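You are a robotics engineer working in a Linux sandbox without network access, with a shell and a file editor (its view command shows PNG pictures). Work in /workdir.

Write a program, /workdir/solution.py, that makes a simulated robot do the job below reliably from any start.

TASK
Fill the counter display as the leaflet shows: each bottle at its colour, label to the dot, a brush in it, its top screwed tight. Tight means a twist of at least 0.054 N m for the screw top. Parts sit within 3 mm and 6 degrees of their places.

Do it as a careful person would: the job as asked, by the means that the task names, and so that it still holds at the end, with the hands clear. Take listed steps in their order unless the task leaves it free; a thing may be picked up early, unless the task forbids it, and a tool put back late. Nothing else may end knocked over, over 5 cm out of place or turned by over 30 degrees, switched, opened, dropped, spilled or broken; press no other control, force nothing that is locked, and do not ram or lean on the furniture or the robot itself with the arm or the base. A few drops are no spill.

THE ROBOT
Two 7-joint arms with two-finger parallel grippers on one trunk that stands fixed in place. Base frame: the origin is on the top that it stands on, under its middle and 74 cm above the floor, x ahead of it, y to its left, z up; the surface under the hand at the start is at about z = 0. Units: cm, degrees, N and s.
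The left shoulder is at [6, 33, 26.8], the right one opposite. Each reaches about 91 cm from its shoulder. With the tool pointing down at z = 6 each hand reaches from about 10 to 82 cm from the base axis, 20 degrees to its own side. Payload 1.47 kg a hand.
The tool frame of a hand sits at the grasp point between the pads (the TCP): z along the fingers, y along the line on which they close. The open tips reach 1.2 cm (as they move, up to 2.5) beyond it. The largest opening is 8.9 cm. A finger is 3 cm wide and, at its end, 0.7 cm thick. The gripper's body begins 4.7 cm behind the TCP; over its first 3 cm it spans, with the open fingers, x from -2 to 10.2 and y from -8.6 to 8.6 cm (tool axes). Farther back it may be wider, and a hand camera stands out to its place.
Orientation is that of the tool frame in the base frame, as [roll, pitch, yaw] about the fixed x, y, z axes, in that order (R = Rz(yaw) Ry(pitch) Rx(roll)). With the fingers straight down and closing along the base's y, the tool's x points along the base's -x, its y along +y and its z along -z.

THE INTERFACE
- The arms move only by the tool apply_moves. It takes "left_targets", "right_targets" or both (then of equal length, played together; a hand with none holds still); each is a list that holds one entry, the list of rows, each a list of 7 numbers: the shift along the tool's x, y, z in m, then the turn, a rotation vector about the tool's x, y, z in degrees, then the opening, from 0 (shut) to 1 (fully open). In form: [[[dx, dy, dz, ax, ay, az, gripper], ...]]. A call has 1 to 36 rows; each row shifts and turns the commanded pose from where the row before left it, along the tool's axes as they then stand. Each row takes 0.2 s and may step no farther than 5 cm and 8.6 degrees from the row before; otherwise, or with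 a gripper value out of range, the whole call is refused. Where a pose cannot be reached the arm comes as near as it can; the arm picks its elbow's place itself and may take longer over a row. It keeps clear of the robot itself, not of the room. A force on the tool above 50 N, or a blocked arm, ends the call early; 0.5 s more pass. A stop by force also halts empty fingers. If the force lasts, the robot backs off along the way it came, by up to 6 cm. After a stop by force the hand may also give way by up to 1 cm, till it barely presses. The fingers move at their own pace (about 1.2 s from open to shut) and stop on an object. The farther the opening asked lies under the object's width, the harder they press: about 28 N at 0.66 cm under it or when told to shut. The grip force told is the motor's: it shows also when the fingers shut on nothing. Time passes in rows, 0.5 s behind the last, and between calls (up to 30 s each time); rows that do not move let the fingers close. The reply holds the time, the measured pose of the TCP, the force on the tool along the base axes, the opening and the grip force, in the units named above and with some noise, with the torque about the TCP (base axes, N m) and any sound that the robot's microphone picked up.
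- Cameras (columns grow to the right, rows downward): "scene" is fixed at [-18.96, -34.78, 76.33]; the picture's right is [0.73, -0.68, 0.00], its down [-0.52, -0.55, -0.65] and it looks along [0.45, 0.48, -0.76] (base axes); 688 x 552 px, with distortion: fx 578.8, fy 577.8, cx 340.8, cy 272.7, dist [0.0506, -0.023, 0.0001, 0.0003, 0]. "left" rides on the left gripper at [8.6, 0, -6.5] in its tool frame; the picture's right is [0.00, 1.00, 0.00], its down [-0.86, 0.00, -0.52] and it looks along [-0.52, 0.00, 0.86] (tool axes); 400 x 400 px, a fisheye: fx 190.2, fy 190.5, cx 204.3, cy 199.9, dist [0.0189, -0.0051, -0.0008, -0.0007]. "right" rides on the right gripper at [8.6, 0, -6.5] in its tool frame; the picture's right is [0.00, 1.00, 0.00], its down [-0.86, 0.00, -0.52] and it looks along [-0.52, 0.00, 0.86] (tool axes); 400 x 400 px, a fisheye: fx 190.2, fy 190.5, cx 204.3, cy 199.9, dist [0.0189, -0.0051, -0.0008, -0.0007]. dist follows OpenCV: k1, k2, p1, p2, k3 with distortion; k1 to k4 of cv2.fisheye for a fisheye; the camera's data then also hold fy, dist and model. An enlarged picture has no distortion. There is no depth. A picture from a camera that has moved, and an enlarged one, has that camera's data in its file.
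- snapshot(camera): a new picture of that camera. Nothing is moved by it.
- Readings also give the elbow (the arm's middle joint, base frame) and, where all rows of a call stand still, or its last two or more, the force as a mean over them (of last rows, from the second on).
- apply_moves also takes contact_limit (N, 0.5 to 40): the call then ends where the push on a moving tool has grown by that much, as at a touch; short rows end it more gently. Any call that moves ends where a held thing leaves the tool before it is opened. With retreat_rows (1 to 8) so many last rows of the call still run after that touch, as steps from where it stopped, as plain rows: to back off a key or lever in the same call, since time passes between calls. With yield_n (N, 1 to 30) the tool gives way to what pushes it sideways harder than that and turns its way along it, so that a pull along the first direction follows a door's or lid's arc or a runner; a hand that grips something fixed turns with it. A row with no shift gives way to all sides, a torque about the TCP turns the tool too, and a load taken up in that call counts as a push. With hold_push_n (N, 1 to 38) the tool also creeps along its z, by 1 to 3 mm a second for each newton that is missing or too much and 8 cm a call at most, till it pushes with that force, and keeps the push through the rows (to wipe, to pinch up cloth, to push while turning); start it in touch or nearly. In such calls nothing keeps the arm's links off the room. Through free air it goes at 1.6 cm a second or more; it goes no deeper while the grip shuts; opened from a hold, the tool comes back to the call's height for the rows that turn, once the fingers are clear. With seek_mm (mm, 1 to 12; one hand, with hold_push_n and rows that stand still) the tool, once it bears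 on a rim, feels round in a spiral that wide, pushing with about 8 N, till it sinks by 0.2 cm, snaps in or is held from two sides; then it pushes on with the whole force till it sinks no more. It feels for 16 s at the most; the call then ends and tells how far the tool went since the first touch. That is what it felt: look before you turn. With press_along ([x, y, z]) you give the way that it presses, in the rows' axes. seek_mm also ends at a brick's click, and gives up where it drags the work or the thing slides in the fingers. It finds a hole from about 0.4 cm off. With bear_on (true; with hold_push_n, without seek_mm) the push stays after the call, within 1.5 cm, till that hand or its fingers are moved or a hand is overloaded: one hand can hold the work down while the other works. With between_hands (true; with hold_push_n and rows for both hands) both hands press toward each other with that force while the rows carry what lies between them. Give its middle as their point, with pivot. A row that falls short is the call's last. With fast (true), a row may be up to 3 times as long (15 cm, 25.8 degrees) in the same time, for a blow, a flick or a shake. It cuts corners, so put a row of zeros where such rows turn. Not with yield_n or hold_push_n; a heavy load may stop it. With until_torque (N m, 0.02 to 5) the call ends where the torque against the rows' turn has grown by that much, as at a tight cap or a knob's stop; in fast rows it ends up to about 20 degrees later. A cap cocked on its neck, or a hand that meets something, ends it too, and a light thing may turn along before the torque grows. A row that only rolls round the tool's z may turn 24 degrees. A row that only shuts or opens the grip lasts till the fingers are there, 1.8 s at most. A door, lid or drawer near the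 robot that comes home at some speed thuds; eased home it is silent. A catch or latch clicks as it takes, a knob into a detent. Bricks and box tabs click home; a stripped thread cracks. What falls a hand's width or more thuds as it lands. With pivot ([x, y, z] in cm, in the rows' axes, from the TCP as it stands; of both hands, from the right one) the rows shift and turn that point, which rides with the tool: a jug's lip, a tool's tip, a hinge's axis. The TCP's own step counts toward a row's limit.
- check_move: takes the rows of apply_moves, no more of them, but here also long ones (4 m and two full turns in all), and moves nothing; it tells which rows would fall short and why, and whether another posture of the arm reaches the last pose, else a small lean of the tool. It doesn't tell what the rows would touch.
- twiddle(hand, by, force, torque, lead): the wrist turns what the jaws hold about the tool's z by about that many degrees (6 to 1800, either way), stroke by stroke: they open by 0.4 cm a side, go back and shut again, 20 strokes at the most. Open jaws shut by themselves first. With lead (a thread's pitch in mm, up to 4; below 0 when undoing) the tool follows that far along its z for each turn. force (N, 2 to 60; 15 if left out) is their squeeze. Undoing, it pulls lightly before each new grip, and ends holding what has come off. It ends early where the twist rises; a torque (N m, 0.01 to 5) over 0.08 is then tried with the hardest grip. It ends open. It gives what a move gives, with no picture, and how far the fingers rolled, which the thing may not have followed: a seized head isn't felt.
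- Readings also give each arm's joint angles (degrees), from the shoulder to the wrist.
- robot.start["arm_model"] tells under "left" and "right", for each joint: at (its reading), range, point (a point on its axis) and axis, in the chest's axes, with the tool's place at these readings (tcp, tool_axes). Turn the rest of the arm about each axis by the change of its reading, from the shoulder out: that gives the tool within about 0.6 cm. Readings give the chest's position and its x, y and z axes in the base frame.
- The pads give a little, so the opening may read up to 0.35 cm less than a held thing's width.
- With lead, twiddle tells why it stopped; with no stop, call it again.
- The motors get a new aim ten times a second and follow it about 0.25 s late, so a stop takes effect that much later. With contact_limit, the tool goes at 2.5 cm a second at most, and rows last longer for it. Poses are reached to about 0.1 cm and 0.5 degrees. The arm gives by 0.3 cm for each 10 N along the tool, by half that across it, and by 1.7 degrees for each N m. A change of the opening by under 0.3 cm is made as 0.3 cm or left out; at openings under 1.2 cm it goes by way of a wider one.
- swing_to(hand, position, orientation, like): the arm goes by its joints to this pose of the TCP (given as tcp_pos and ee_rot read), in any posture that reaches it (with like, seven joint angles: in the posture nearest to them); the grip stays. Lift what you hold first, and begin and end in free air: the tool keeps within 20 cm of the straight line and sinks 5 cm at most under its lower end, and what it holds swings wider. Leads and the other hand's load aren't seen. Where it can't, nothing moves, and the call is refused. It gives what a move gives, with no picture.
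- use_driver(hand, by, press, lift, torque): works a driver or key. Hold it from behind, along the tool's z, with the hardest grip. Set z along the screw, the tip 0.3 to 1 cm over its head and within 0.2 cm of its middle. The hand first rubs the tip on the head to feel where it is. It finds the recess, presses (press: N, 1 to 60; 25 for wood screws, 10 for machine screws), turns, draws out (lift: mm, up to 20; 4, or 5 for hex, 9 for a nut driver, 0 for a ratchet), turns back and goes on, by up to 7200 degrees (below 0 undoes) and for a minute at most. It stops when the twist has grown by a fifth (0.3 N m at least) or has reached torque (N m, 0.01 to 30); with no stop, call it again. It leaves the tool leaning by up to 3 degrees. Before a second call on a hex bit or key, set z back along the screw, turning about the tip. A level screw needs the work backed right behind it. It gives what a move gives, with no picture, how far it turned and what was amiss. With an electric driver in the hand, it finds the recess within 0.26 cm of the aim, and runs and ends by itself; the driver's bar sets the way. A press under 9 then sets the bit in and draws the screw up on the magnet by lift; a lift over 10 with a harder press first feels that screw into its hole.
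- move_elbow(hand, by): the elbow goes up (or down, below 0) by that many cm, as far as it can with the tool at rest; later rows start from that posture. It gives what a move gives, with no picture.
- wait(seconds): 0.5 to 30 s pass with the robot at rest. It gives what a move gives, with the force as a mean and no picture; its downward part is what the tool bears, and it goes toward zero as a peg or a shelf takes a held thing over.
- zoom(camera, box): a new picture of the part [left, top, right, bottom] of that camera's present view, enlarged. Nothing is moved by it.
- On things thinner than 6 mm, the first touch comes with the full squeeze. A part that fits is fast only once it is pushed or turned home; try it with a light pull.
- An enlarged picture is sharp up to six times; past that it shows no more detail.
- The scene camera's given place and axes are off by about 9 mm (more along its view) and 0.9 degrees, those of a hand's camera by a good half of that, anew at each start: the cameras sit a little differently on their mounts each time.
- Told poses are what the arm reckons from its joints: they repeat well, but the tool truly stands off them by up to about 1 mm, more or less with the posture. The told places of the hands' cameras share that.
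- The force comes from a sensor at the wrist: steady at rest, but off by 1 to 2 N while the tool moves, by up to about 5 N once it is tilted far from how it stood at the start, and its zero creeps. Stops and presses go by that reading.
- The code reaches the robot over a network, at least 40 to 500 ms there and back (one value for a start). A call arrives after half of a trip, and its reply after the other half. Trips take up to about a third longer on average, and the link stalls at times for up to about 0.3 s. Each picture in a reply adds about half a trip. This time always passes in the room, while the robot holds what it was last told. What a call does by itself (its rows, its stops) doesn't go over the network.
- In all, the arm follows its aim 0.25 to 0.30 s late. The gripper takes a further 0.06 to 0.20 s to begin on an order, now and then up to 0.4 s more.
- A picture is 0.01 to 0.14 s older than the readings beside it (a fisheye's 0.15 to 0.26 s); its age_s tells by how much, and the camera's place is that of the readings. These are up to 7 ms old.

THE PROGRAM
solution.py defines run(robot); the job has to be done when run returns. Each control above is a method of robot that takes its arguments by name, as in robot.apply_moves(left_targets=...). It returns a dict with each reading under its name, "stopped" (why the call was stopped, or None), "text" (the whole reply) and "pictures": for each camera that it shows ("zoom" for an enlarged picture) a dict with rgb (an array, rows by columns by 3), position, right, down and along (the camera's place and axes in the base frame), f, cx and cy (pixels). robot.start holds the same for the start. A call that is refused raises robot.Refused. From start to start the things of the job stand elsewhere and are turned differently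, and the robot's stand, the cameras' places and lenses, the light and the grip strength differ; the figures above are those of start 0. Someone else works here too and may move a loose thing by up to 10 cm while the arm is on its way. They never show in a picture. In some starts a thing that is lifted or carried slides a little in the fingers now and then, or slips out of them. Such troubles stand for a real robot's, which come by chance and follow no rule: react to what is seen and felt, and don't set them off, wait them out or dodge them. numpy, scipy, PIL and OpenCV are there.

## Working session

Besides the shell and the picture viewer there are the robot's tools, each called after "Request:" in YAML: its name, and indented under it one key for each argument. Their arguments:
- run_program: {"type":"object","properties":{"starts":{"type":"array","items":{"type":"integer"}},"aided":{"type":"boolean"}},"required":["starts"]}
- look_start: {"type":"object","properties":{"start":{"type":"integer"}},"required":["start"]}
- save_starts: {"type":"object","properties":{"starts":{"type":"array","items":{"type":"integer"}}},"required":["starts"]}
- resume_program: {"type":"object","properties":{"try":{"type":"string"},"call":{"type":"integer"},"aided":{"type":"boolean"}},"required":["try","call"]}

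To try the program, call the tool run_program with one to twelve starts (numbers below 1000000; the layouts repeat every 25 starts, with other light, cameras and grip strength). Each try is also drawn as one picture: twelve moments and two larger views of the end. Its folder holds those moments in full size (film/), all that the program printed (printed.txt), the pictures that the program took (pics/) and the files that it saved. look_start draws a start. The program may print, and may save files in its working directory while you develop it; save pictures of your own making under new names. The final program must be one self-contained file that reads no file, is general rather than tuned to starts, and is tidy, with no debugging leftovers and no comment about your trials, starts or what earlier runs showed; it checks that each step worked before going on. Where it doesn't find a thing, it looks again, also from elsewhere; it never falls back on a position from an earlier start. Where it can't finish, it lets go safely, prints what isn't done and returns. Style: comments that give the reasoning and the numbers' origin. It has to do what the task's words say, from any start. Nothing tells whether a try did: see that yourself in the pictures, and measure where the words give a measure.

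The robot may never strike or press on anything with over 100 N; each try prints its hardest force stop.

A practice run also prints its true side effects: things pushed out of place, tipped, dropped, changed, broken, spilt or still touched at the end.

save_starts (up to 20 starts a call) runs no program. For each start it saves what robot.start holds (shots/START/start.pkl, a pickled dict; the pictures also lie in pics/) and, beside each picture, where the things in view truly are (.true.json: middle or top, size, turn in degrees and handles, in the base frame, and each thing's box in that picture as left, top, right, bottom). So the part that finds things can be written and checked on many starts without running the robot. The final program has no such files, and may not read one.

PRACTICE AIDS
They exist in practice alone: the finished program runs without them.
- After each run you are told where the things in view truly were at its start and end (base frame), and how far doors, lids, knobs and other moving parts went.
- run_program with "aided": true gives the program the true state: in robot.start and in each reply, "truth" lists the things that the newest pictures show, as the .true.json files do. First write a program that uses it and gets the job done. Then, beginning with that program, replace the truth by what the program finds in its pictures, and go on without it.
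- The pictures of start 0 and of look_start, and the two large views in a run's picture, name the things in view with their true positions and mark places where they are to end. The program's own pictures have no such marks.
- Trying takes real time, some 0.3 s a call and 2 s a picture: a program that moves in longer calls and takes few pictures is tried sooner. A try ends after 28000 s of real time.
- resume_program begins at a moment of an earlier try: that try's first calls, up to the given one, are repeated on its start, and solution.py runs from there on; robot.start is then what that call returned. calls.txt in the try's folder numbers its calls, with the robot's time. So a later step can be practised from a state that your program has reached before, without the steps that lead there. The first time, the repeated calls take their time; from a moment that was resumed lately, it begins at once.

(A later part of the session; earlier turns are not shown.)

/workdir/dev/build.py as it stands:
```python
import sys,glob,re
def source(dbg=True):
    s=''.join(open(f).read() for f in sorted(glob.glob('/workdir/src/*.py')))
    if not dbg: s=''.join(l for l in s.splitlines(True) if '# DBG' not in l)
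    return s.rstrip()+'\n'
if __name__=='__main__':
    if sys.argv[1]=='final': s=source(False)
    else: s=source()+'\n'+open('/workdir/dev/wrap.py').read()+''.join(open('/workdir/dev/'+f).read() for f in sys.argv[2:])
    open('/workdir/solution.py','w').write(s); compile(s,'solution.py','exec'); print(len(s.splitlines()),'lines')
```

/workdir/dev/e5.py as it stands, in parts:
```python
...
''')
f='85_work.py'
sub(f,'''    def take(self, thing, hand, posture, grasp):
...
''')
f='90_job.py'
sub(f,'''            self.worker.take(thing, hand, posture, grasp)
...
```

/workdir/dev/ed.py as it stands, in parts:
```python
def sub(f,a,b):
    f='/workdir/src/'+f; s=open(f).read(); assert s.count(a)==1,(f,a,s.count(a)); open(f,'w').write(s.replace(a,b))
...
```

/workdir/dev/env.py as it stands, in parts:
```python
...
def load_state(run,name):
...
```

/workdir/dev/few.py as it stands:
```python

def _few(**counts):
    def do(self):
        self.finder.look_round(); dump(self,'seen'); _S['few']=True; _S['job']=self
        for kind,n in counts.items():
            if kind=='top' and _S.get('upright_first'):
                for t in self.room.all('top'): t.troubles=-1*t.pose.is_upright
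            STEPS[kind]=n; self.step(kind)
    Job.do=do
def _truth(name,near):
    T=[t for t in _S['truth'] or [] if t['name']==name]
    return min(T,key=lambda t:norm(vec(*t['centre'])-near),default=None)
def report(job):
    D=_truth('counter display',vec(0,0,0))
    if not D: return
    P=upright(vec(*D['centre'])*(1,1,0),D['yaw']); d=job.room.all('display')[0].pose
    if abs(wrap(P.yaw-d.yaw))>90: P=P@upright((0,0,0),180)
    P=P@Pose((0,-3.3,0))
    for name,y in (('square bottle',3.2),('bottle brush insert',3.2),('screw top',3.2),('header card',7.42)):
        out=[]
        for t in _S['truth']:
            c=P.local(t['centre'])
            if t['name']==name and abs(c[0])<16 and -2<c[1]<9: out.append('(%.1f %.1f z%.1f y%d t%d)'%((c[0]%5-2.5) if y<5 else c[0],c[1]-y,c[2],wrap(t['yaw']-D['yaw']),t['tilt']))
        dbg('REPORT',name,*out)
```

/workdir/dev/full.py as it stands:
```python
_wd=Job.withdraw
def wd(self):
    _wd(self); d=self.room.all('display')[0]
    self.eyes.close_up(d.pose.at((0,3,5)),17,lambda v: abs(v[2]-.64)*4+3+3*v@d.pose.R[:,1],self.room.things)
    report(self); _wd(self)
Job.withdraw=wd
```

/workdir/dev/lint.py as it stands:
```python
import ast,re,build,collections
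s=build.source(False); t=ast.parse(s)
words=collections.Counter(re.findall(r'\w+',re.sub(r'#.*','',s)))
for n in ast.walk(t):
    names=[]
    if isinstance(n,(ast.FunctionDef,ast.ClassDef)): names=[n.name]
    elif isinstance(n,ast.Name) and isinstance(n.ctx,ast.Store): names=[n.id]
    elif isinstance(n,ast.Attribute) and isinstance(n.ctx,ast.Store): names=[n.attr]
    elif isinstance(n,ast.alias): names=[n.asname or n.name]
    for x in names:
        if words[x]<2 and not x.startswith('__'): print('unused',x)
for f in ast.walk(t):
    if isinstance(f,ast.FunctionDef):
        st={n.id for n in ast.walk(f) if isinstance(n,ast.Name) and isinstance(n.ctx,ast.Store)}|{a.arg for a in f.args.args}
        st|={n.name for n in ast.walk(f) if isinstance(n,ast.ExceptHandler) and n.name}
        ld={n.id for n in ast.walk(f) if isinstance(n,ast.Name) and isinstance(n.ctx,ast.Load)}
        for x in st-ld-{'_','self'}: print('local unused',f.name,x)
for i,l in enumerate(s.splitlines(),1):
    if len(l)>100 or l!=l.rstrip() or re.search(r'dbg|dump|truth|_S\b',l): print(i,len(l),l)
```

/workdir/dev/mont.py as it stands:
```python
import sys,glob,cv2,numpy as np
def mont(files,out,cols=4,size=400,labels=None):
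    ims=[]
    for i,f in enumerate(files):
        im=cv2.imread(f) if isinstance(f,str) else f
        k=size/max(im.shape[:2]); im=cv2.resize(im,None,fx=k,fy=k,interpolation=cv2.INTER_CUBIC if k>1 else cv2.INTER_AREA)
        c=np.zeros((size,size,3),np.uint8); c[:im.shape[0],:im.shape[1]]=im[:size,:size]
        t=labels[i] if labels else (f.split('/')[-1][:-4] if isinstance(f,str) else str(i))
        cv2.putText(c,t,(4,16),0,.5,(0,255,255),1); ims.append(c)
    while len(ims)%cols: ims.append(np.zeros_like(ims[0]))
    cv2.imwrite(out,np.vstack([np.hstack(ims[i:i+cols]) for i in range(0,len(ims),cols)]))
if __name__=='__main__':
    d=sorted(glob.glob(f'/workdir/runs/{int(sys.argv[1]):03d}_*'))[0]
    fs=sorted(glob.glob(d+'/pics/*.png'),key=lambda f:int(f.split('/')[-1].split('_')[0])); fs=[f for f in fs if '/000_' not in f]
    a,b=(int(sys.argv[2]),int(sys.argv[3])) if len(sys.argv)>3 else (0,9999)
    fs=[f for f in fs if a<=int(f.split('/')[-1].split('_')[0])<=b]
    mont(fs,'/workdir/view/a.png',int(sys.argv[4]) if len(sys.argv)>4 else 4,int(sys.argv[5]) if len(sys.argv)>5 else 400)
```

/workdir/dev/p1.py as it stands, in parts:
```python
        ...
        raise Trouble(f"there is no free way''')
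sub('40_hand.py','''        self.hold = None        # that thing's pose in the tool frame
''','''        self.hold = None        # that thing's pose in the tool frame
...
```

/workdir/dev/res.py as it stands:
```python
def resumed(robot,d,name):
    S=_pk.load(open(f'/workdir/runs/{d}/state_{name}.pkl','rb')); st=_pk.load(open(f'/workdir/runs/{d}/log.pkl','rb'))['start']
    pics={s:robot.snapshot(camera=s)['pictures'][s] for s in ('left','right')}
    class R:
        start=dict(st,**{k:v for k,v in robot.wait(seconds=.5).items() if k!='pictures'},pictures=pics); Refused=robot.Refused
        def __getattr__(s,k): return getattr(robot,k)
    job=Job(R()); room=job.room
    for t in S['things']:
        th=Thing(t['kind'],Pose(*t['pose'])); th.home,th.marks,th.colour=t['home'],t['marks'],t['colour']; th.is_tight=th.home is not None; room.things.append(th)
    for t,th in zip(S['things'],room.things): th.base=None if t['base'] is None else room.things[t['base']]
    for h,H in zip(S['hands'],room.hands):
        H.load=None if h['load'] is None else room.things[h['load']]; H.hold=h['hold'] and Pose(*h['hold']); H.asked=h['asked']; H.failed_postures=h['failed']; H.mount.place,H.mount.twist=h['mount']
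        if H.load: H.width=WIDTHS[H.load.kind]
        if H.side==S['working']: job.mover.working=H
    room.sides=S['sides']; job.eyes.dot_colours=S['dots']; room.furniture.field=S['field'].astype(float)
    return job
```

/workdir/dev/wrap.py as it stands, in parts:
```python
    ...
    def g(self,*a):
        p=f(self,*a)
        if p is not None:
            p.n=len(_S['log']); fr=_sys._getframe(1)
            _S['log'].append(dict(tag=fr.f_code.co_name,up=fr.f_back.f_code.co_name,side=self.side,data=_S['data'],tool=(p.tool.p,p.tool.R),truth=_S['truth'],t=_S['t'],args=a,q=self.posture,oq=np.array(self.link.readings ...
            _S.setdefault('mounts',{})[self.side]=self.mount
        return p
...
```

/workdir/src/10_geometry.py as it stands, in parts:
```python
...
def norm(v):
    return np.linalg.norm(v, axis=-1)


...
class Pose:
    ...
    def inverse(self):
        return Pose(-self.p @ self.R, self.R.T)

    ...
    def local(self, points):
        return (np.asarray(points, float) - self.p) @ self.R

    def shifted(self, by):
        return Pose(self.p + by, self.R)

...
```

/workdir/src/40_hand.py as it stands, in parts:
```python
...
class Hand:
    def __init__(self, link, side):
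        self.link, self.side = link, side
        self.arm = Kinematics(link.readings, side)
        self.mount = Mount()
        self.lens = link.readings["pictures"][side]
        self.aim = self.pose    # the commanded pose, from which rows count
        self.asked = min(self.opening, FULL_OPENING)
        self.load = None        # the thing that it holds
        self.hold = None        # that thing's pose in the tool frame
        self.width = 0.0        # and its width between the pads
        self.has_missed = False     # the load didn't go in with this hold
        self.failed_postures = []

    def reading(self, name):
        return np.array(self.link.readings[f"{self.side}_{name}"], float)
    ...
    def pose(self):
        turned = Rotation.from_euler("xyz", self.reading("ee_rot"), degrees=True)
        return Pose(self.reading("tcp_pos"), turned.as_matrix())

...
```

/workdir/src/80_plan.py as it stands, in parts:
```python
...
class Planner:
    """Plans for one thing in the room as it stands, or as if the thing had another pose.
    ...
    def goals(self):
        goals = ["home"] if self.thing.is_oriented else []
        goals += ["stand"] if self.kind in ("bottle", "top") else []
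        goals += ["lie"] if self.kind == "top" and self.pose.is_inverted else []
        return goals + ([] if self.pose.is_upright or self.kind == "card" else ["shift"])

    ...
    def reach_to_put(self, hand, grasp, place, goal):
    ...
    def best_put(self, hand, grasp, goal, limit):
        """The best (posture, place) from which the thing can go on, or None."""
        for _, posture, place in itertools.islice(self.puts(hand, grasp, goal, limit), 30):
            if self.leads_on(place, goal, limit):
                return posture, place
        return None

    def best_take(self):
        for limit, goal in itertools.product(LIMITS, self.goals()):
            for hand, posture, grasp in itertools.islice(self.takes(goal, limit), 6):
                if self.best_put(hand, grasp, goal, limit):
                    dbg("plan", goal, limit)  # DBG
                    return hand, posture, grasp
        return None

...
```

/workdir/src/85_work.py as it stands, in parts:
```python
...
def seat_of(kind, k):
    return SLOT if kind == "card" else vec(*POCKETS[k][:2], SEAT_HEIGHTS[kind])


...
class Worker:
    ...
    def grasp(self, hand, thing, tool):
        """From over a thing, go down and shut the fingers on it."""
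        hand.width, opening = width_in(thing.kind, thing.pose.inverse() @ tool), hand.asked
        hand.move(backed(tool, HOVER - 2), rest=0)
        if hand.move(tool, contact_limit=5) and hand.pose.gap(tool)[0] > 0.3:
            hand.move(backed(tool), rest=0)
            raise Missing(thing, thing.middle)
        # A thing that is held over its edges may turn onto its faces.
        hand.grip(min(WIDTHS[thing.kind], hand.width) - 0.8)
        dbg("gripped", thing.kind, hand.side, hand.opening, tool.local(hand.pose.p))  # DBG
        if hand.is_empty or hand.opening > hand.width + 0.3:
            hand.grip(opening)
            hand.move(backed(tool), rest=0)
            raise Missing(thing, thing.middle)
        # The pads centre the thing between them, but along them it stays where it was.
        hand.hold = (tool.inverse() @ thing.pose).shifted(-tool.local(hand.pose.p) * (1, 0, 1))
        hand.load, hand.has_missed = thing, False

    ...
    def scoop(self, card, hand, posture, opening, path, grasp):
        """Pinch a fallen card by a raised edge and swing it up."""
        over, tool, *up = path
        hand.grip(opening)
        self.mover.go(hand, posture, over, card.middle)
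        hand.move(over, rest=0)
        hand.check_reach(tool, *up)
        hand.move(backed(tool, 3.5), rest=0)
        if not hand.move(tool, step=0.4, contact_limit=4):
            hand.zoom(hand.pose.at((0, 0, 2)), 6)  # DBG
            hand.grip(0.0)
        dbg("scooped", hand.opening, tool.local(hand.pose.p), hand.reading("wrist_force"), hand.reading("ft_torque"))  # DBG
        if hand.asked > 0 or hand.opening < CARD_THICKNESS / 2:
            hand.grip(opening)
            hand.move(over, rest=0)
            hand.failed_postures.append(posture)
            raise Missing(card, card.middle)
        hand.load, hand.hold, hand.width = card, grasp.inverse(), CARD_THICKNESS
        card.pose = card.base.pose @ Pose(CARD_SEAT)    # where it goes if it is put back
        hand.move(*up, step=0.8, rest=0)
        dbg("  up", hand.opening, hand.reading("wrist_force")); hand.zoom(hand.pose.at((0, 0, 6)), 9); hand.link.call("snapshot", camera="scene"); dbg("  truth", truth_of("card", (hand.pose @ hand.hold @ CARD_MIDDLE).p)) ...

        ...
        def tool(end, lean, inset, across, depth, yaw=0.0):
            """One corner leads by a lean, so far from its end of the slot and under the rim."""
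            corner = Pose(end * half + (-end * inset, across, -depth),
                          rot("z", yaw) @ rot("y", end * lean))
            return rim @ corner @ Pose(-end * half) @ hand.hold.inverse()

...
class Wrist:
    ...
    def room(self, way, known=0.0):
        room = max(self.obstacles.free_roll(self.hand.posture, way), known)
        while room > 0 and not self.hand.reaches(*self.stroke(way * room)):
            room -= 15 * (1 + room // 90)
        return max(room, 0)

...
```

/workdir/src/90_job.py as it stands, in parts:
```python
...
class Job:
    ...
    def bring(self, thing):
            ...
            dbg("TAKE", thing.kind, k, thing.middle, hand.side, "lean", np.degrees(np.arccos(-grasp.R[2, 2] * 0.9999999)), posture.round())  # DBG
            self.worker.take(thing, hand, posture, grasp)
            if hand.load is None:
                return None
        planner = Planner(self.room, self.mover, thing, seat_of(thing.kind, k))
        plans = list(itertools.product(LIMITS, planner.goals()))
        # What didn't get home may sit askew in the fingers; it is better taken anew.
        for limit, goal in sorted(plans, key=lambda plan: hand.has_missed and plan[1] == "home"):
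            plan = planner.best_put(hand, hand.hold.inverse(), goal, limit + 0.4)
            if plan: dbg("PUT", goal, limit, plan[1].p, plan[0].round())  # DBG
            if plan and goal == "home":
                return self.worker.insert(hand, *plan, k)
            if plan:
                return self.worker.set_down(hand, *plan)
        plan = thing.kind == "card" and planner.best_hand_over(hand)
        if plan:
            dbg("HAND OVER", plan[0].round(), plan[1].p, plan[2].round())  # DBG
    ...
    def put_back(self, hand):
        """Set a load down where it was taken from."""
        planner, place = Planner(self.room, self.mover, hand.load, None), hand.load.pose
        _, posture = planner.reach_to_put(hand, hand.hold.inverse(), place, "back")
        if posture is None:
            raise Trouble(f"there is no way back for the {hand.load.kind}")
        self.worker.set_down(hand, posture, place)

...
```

```bash
cd /workdir/dev; python3 - <<'E'
from ed import *
sub('40_hand.py','''        self.hold = None        # that thing's pose in the tool frame
        self.width = 0.0        # and its width between the pads
''','''        self.hold = None        # that thing's pose in the tool frame
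        self.width = 0.0        # its width between the pads
        # Plans go by the grasp as it was meant. The real one is off by up to 0.15 cm, which
        # is more than the fingertips have to spare over the table; a touch makes up for that.
        self.grasp = None
''')
sub('85_work.py','''        hand.hold = (tool.inverse() @ thing.pose).shifted(-tool.local(hand.pose.p) * (1, 0, 1))
''','''        hand.grasp = thing.pose.inverse() @ tool
        hand.hold = hand.grasp.inverse().shifted(-tool.local(hand.pose.p) * (1, 0, 1))
''')
sub('85_work.py','''        hand.load, hand.hold, hand.width = card, grasp.inverse(), CARD_THICKNESS
''','''        hand.load, hand.width = card, CARD_THICKNESS
        hand.grasp, hand.hold = grasp, grasp.inverse()
''')
sub('90_job.py','planner.best_put(hand, hand.hold.inverse(), goal, limit + 0.4)','planner.best_put(hand, hand.grasp, goal, limit + 0.4)')
sub('90_job.py','planner.reach_to_put(hand, hand.hold.inverse(), place, "back")','planner.reach_to_put(hand, hand.grasp, place, "back")')
E
sed -i "s/H.hold=h\['hold'\] and Pose(\*h\['hold'\]);/H.hold=h['hold'] and Pose(*h['hold']); H.grasp=H.hold and H.hold.inverse();/" res.py; python3 lint.py; cat env.py | head -70; sed -n '/^class Eyes/,$p' ../src/70_eyes.py
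```

```text
unused run
import sys,glob,pickle,time
sys.path.insert(0,'/workdir/dev')
import build
from mont import mont
exec(compile(build.source(),'sol','exec'))
def dbg(*a,**k): pass
np.set_printoptions(precision=2,suppress=True,linewidth=200)
def rpose(r,h): return Pose(r[h+'_tcp_pos'],Rotation.from_euler('xyz',r[h+'_ee_rot'],degrees=True).as_matrix())
def rundirs(n): return sorted(glob.glob(f'/workdir/runs/{n:03d}_*'),key=lambda d:int(d.split('start')[-1]))
class Run:
    def __init__(s,d):
        s.d=d; s.n=int(d.split('start')[-1]); P=pickle.load(open(d+'/log.pkl','rb')); s.log=P['log']; s.start=P['start']; s.mounts={}
        for h,(p,t) in P['mounts'].items(): m=s.mounts[h]=Mount(); m.place,m.twist=p,t
        s.files=sorted([f for f in glob.glob(d+'/pics/*.png') if '/000_' not in f],key=lambda f:int(f.split('/')[-1].split('_')[0]))[-len(s.log):]
    def pic(s,i):
        e=s.log[i]; p=Picture(dict(e['data'],rgb=cv2.imread(s.files[i])[:,:,::-1].copy()),Pose(*e['tool']),s.mounts[e['side']]); p.e=e; p.n=i; return p
    def truth(s):
        out=[]
        for e in s.log:
            for t in e['truth'] or []:
                if not any(o['name']==t['name'] and norm(vec(*o['centre'])-t['centre'])<.8 for o in out): out.append(t)
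        return out
def runs(*ns): return [Run(d) for n in ns for d in rundirs(n)]
def dump(*a): pass
def truth_of(*a): pass
def load_state(run,name):
    d=run.d if hasattr(run,'d') else run; S=pickle.load(open(sorted(glob.glob(f'{d}/state_{name}*.pkl'))[0],'rb')); st=pickle.load(open(d+'/log.pkl','rb'))['start']
    class R: start=dict(st,**S['readings'],pictures={'left':None,'right':None}); Refused=KeyError
    job=Job(R); room=job.room
    for t in S['things']:
        th=Thing(t['kind'],Pose(*t['pose'])); th.home,th.marks,th.colour=t['home'],t['marks'],t['colour']; room.things.append(th)
    for t,th in zip(S['things'],room.things): th.base=None if t['base'] is None else room.things[t['base']]
    for h,H in zip(S['hands'],room.hands):
        H.load=None if h['load'] is None else room.things[h['load']]; H.hold=h['hold'] and Pose(*h['hold']); H.asked=h['asked']; H.failed_postures=h['failed']; H.mount.place,H.mount.twist=h['mount']
        if H.side==S['working']: job.mover.working=H
    room.sides=S['sides']; job.eyes.dot_colours=S['dots']
    if S['field'] is not None: room.furniture.field=S['field'].astype(float)
    return job
_S={}
class Eyes:
    def __init__(self, room, mover):
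        self.room, self.mover = room, mover
        self.forget()

    def forget(self):
        self.survey = []    # whole pictures of the table as it stands now
        self.dot_colours = [[] for _ in DOTS]

    def take_up(self, options, target, skip=(), sight=True):
        """Bring a hand to the best of (cost, (hand, pose)) that sees the target."""
        skip = [*skip, *(thing for thing in self.room.things
                         if Solids(thing.boxes()).distance(target) < 1)]
        obstacles = {hand: self.mover.obstacles(hand, target) for hand in self.room.hands}
        screens = {hand: self.mover.obstacles(hand, target, skip) for hand in self.room.hands}

        def solve(option):
            hand, pose = option
            if pose.p[2] - 2.5 < TRAVEL_FLOOR + 1:
                return None
            for cost, posture, _ in obstacles[hand].postures([pose], self.mover.balls(hand), 2):
                if not sight or screens[hand].sees(posture, pose.at(hand.mount.place), target):
                    return cost, (hand, posture, pose)
            return None

        options = [(cost + self.mover.cost_of(option[0]), option) for cost, option in options]
        for hand, posture, pose in itertools.islice(ranked(options, solve), 3):
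            try:
                self.mover.go(hand, posture, pose, target)
                hand.move(pose, rest=0)
                return hand
            except Trouble:
                dbg("view failed", _sys.exc_info()[1])  # DBG
                continue
        return None

    def look_from(self, cameras, target, skip=(), hands=None, sight=True):
        """Hold a camera at the best of (cost, place), with the target clear of the fingers."""
        options = []
        costs, places = vec(*[cost for cost, _ in cameras]), vec(*[p for _, p in cameras])
        for hand in hands or self.room.hands:
            if norm((target - hand.arm.shoulder)[:2]) > 85:
                continue
            for yaw, tilt in itertools.product(range(0, 360, 30), (10, -15, 35)):
                R = tool_down(yaw, tilt)
                right, down, along = ((target - places) @ R @ CAMERA_AXES).T
                sideways, upward = np.degrees(np.arctan2([right, -down], along))
                # The fingertips come into view 7 degrees under the picture's middle, and
                # the fisheye grows blurred toward its edge.
                cost = costs + (abs(tilt - 10) + np.hypot(sideways, upward)) / 80
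                options += [(cost[i], (hand, Pose(places[i] - R @ hand.mount.place, R)))
                            for i in np.flatnonzero((np.abs(sideways) < 30) & (upward > 4)
                                                    & (upward < 38))]
        return self.take_up(options, target, skip, sight)

    def close_up(self, target, radius, cost_of_line, skip=()):
        """An enlarged picture, along the best line of sight that a camera can take up."""
        cameras = [(cost_of_line(line) + more, target + (15 + radius + 8 * more) * line)
                   for line in SIGHT_LINES for more in (0, 1) if cost_of_line(line) < 5]
        hand = cameras and self.look_from(cameras, target, skip)
        return hand.zoom(target, radius) if hand else None

    def overview(self, x, y, height=38.0, hands=None):
        """Add a whole picture from about this place, looking down."""
        cameras = [(norm(vec(*shift)) / 6, vec(x, y, height) + shift)
                   for shift in itertools.product((0, 6), (-6, 0, 6), (0, 6))]
        hand = self.look_from(cameras, vec(x, y, 0), hands=hands, sight=False)
        return hand and self.add(hand.snapshot())

    def add(self, picture):
        self.survey.append(picture)
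        # The walls can't stand nearer than the table reaches.
        points = grid(np.arange(5, 45, 2), np.arange(-120, 121), [0])[:, :, 0]
        seen = points[0, picture.sample(picture.bare, points).mean(axis=0) > 0.25, 1]
        self.room.sides = [min([self.room.sides[0], *seen + 1]),
                           max([self.room.sides[1], *seen - 1])]
        return picture

    def find_display(self, before=None):
        """The display's pose, from anywhere on the table or from near where it was before."""
        y0 = 0 if before is None else before.p[1]
        yaws = range(0, 360, 4) if before is None else before.yaw + np.arange(-60, 61, 3)
        for x, y in ((30, 0), (30, 25), (30, -25), (15, 15), (15, -15), (40, 0)):
            picture = self.overview(x, y0 + y)
            pose = picture and search_display(picture, vec(22, y0 + y, 0), 32, yaws)
            if pose is not None and before is None:
                return pose
            if pose is not None:
                picture = self.close_up(pose.at((0, 0, DISPLAY_TOP)), 15,
                                        lambda line: from_above(line) / 2 + 2 * line @ pose.R[:, 1],
                                        self.room.things)
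                dots = measure_dots(picture, pose, 1.5) if picture else {}
                if len(dots) > 3 and self.are_right(picture, dots):
                    return display_from_dots(dots, pose)
        raise Trouble("the display is not to be seen")

    def are_right(self, picture, dots):
        """A display that was moved by a whole pitch shows other colours at the same places."""
        return all(norm(colour_at(picture, dot + circle(0.4, 0))
                        - np.median(self.dot_colours[k], axis=0)) < 0.4 for k, dot in dots.items())

    def learn_camera(self, hand, display):
        """Fit a camera's mount to the dots.

        Turning the hand shows where the camera sits beside the tool's axis, two heights
        show how far back, and going along the row shows how it is turned.
        """
        sightings = []
        for along, height, turned in ((-4, 15, -135), (4, 15, -45), (-4, 15, 45), (4, 15, 135),
                                      (-17, 28, 120), (17, 28, 60), (0, 28, -60)):
            middle = display.at((along, 1.5, 0))
            outward = heading(display.p - hand.arm.shoulder)
            options = [(distance / 2 + abs(more) / 10,
                        (hand, Pose(middle + distance * level(outward + way) + UP * height,
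                                    tool_down(outward + turned + more))))
                       for distance in (0, 4, 8, 12) for way in (0, -60, 60, 180)
                       for more in (0, -20, 20) if distance or not way]
            if self.take_up(options, display.at((0, 0, DISPLAY_TOP)), sight=False) is None:
                continue
            whole = self.add(hand.snapshot())
            rough = search_display(whole, display.p, 2.5, display.yaw + np.arange(-8, 9, 4))
            picture = hand.zoom(display.at((0, 0, DISPLAY_TOP)), 15)
            if rough is None or picture is None:
                continue
            for k, dot in measure_dots(picture, rough, 1.5).items():
                sightings.append((picture, k, picture.project(dot)))
                self.dot_colours[k].append(colour_at(picture, dot + circle(0.4, 0)))
        if (len({picture for picture, _, _ in sightings}) < 4
                or len({k for _, k, _ in sightings}) < len(DOTS)):
            raise Trouble(f"the {hand.side} camera saw too few dots")
        display, miss = calibrate(hand.mount, sightings, display)
        dbg("mount", hand.side, hand.mount.place, hand.mount.twist, display.p, display.yaw, len(sightings), round(miss, 3))  # DBG
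        if miss > 0.06:
            raise Trouble(f"the {hand.side} camera's views of the dots don't agree")
        return display

    def view(self, picture, thing=None):
        """A picture with all that is known taken out of it, but for one thing."""
        others = [other for other in self.room.things if other is not thing]
        return picture and View(picture, others)

    def examine(self, spot, reach):
        """The unknown small thing within some reach of a spot, or None."""
        spot = self.room.ground(spot)
        target, radius = spot + UP * 1.7, reach + 3
        views = [self.view(self.close_up(target, radius, from_above))]
        if views[0] is None:
            return None
        score, thing = recognise(views, spot, reach)
        first = unit(views[0].picture.camera.p - spot)
        if score > 0.45 and (score < 0.75 or first[2] < 0.85 or is_toppled(thing)):
            second = self.close_up(target, radius,
                                   lambda line: from_above(line) / 2 + 4 * (line @ first > 0.9))
            views += [self.view(second)] if second else []
            score, thing = recognise(views, spot, reach)
        if score < GOOD_FIT[thing.kind] or self.room.ground(thing.middle)[2] != spot[2]:
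            return None
        if thing.kind == "bottle":
            thing.colour = polish_colour(views[0].picture, thing)
        for view in views:
            read_marks(view, thing)
        return thing

    def examine_card(self, card, near):
        """Look for the card in the whole pictures; if it has fallen there, note its pose."""
        score, pose = search_card(self.survey, near)
        dbg("card search", score, (pose @ CARD_MIDDLE).p)  # DBG
        if score < 0.25:    # a fallen card scores 0.4 or more
            return
        before, card.pose = card.pose, pose
        pictures = [self.close_up(card.middle, 13, from_above),
                    self.close_up(card.middle, 13, lambda line: 8 * abs(line[2] - 0.7) + line[0])]
        pictures = [picture for picture in pictures if picture]
        fitting, card.pose = fit_card(pictures, pose) if pictures else (0.0, before)
        dbg("card fit", fitting, card.middle, card.pose.R[2, 2], truth_of("card", card.middle))  # DBG
        if fitting < 0.8 or not card.is_fallen_card:
            card.pose = before
        elif card.pose.R[:, 0] @ before.R[:, 0] < 0:    # its two faces look alike
            card.pose = card.pose @ upright((0, 0, 0), 180)

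    def confirm(self, view, thing):
        """Measure a thing again where it is supposed to be."""
        if view is None:
            raise Missing(thing, thing.middle)
        steepness = unit(view.picture.camera.p - thing.middle)[2]
        if thing.kind == "card":
            score, pose = locate_card(view.picture, thing)
        elif thing.kind == "bottle":
            score, pose = locate([view], thing, [0], 0.2)
        else:
            score, pose = locate([view], thing)
        dbg("confirm", thing.kind, score, pose.p - thing.pose.p, pose.gap(thing.pose)[1], steepness)  # DBG
        # Seen from low down, a thing stands against more than the table.
        if score < (0.55 if steepness > 0.65 else 0.35):
            if thing.has_stayed:
                thing.has_stayed = False
                return
            raise Missing(thing, thing.middle)
        if thing.kind == "bottle":
            # Unless the view is steep, the neck hides the edge that tells how far off it is.
            pose = thing.pose.toward(pose, float(np.clip((steepness - 0.82) / 0.12, 0, 1)))
        elif steepness < 0.65 and thing.kind != "card":
            pose = thing.pose.toward(pose, 0.5)
        thing.pose = pose

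    def is_in_seat(self, thing):
        """Look from above whether a brush is in its hole, or the card's rest in its place."""
        picture = self.close_up(*sight_of(thing), from_above)
        thing.has_stayed = False
        try:
            self.confirm(self.view(picture, thing), thing)
        except Missing:
            return False
        return True

    def study(self, thing):
        """Look at a thing until its label or its open end is known."""
        for _ in range(3):
            if thing.is_oriented:
                return
            normals = vec(*[face.R[:, 2] for face in faces(thing)])[np.isnan(thing.marks)]

            def cost_of_line(line):
                facing = normals @ line
                return 5.5 - 3.5 * np.sum(np.minimum(facing[facing > 0.42], 0.6))

            picture = self.close_up(thing.middle, 4.5, cost_of_line)
            if picture is None:
                return
            read_marks(self.view(picture, thing), thing)
            dbg("marks", thing.kind, thing.marks)  # DBG

    def measure_display(self, hand, near):
        """Set the display's pose from the dots that a hand sees about a place in it."""
        display = self.room.all("display")[0]
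        dots = {}
        for x, radius in ((near[0], 9), (0.6 * near[0], 15)):
            picture = hand.zoom(display.pose.at((x, 0.5, DISPLAY_TOP)), radius)
            more = measure_dots(picture, display.pose, 0.8) if picture else {}
            if not self.are_right(picture, more):
                raise Missing(display, display.middle)
            dots.update(more)
            if len(dots) >= 2:
                break
        if not dots:
            hand.failed_postures.append(hand.posture)
            raise Missing(display, display.middle)
        pose = display_from_dots(dots, display.pose)
        dbg("dots", list(dots), pose.local(display.pose.at(near)) - near, wrap(pose.yaw - display.pose.yaw))  # DBG
        self.room.shift(display, pose)
```

```bash
cd /workdir/dev; sed -i "s/H.hold=h\['hold'\] and Pose(\*h\['hold'\]);/H.hold=h['hold'] and Pose(*h['hold']); H.grasp=H.hold and H.hold.inverse();/" env.py; cat > y1.py <<'E'
from env import *
job=load_state('/workdir/runs/059_start408','seen'); room=job.room
top=min(room.all('top'),key=lambda t:norm(t.middle-(23.5,34.2,1)))
top.marks[0]=2.4
pl=Planner(room,job.mover,top,seat_of('top',3)); hand,q,g=pl.best_take(); print(hand.side,q,(top.pose@g).p, pl.goals())
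for dz in (0,0.08,0.13):
    hold=g.inverse().shifted((0,0,-dz)); hand.load=top; hand.hold=hold
    pl=Planner(room,job.mover,top,seat_of('top',3))
    print(dz,[bool(pl.best_put(hand,hold.inverse(),goal,5)) for goal in pl.goals()],pl.reach_to_put(hand,hold.inverse(),top.pose,'back')[0], pl.reach_to_put(hand,g,top.pose,'back')[0])
E
python3 y1.py; python3 build.py dev few.py full.py
```

```text
right [ 75.4   55.13   0.    55.65  -0.    69.22 -61.26] [23.48 34.18  2.67] ['home', 'stand', 'shift']
0 [False, False, True] 1.4993744654243053 1.4993744654243053
0.08 [False, False, True] 1.5633744649098689 1.4993744654243053
0.13 [False, False, False] nan 1.4993744654243053
3198 lines
```

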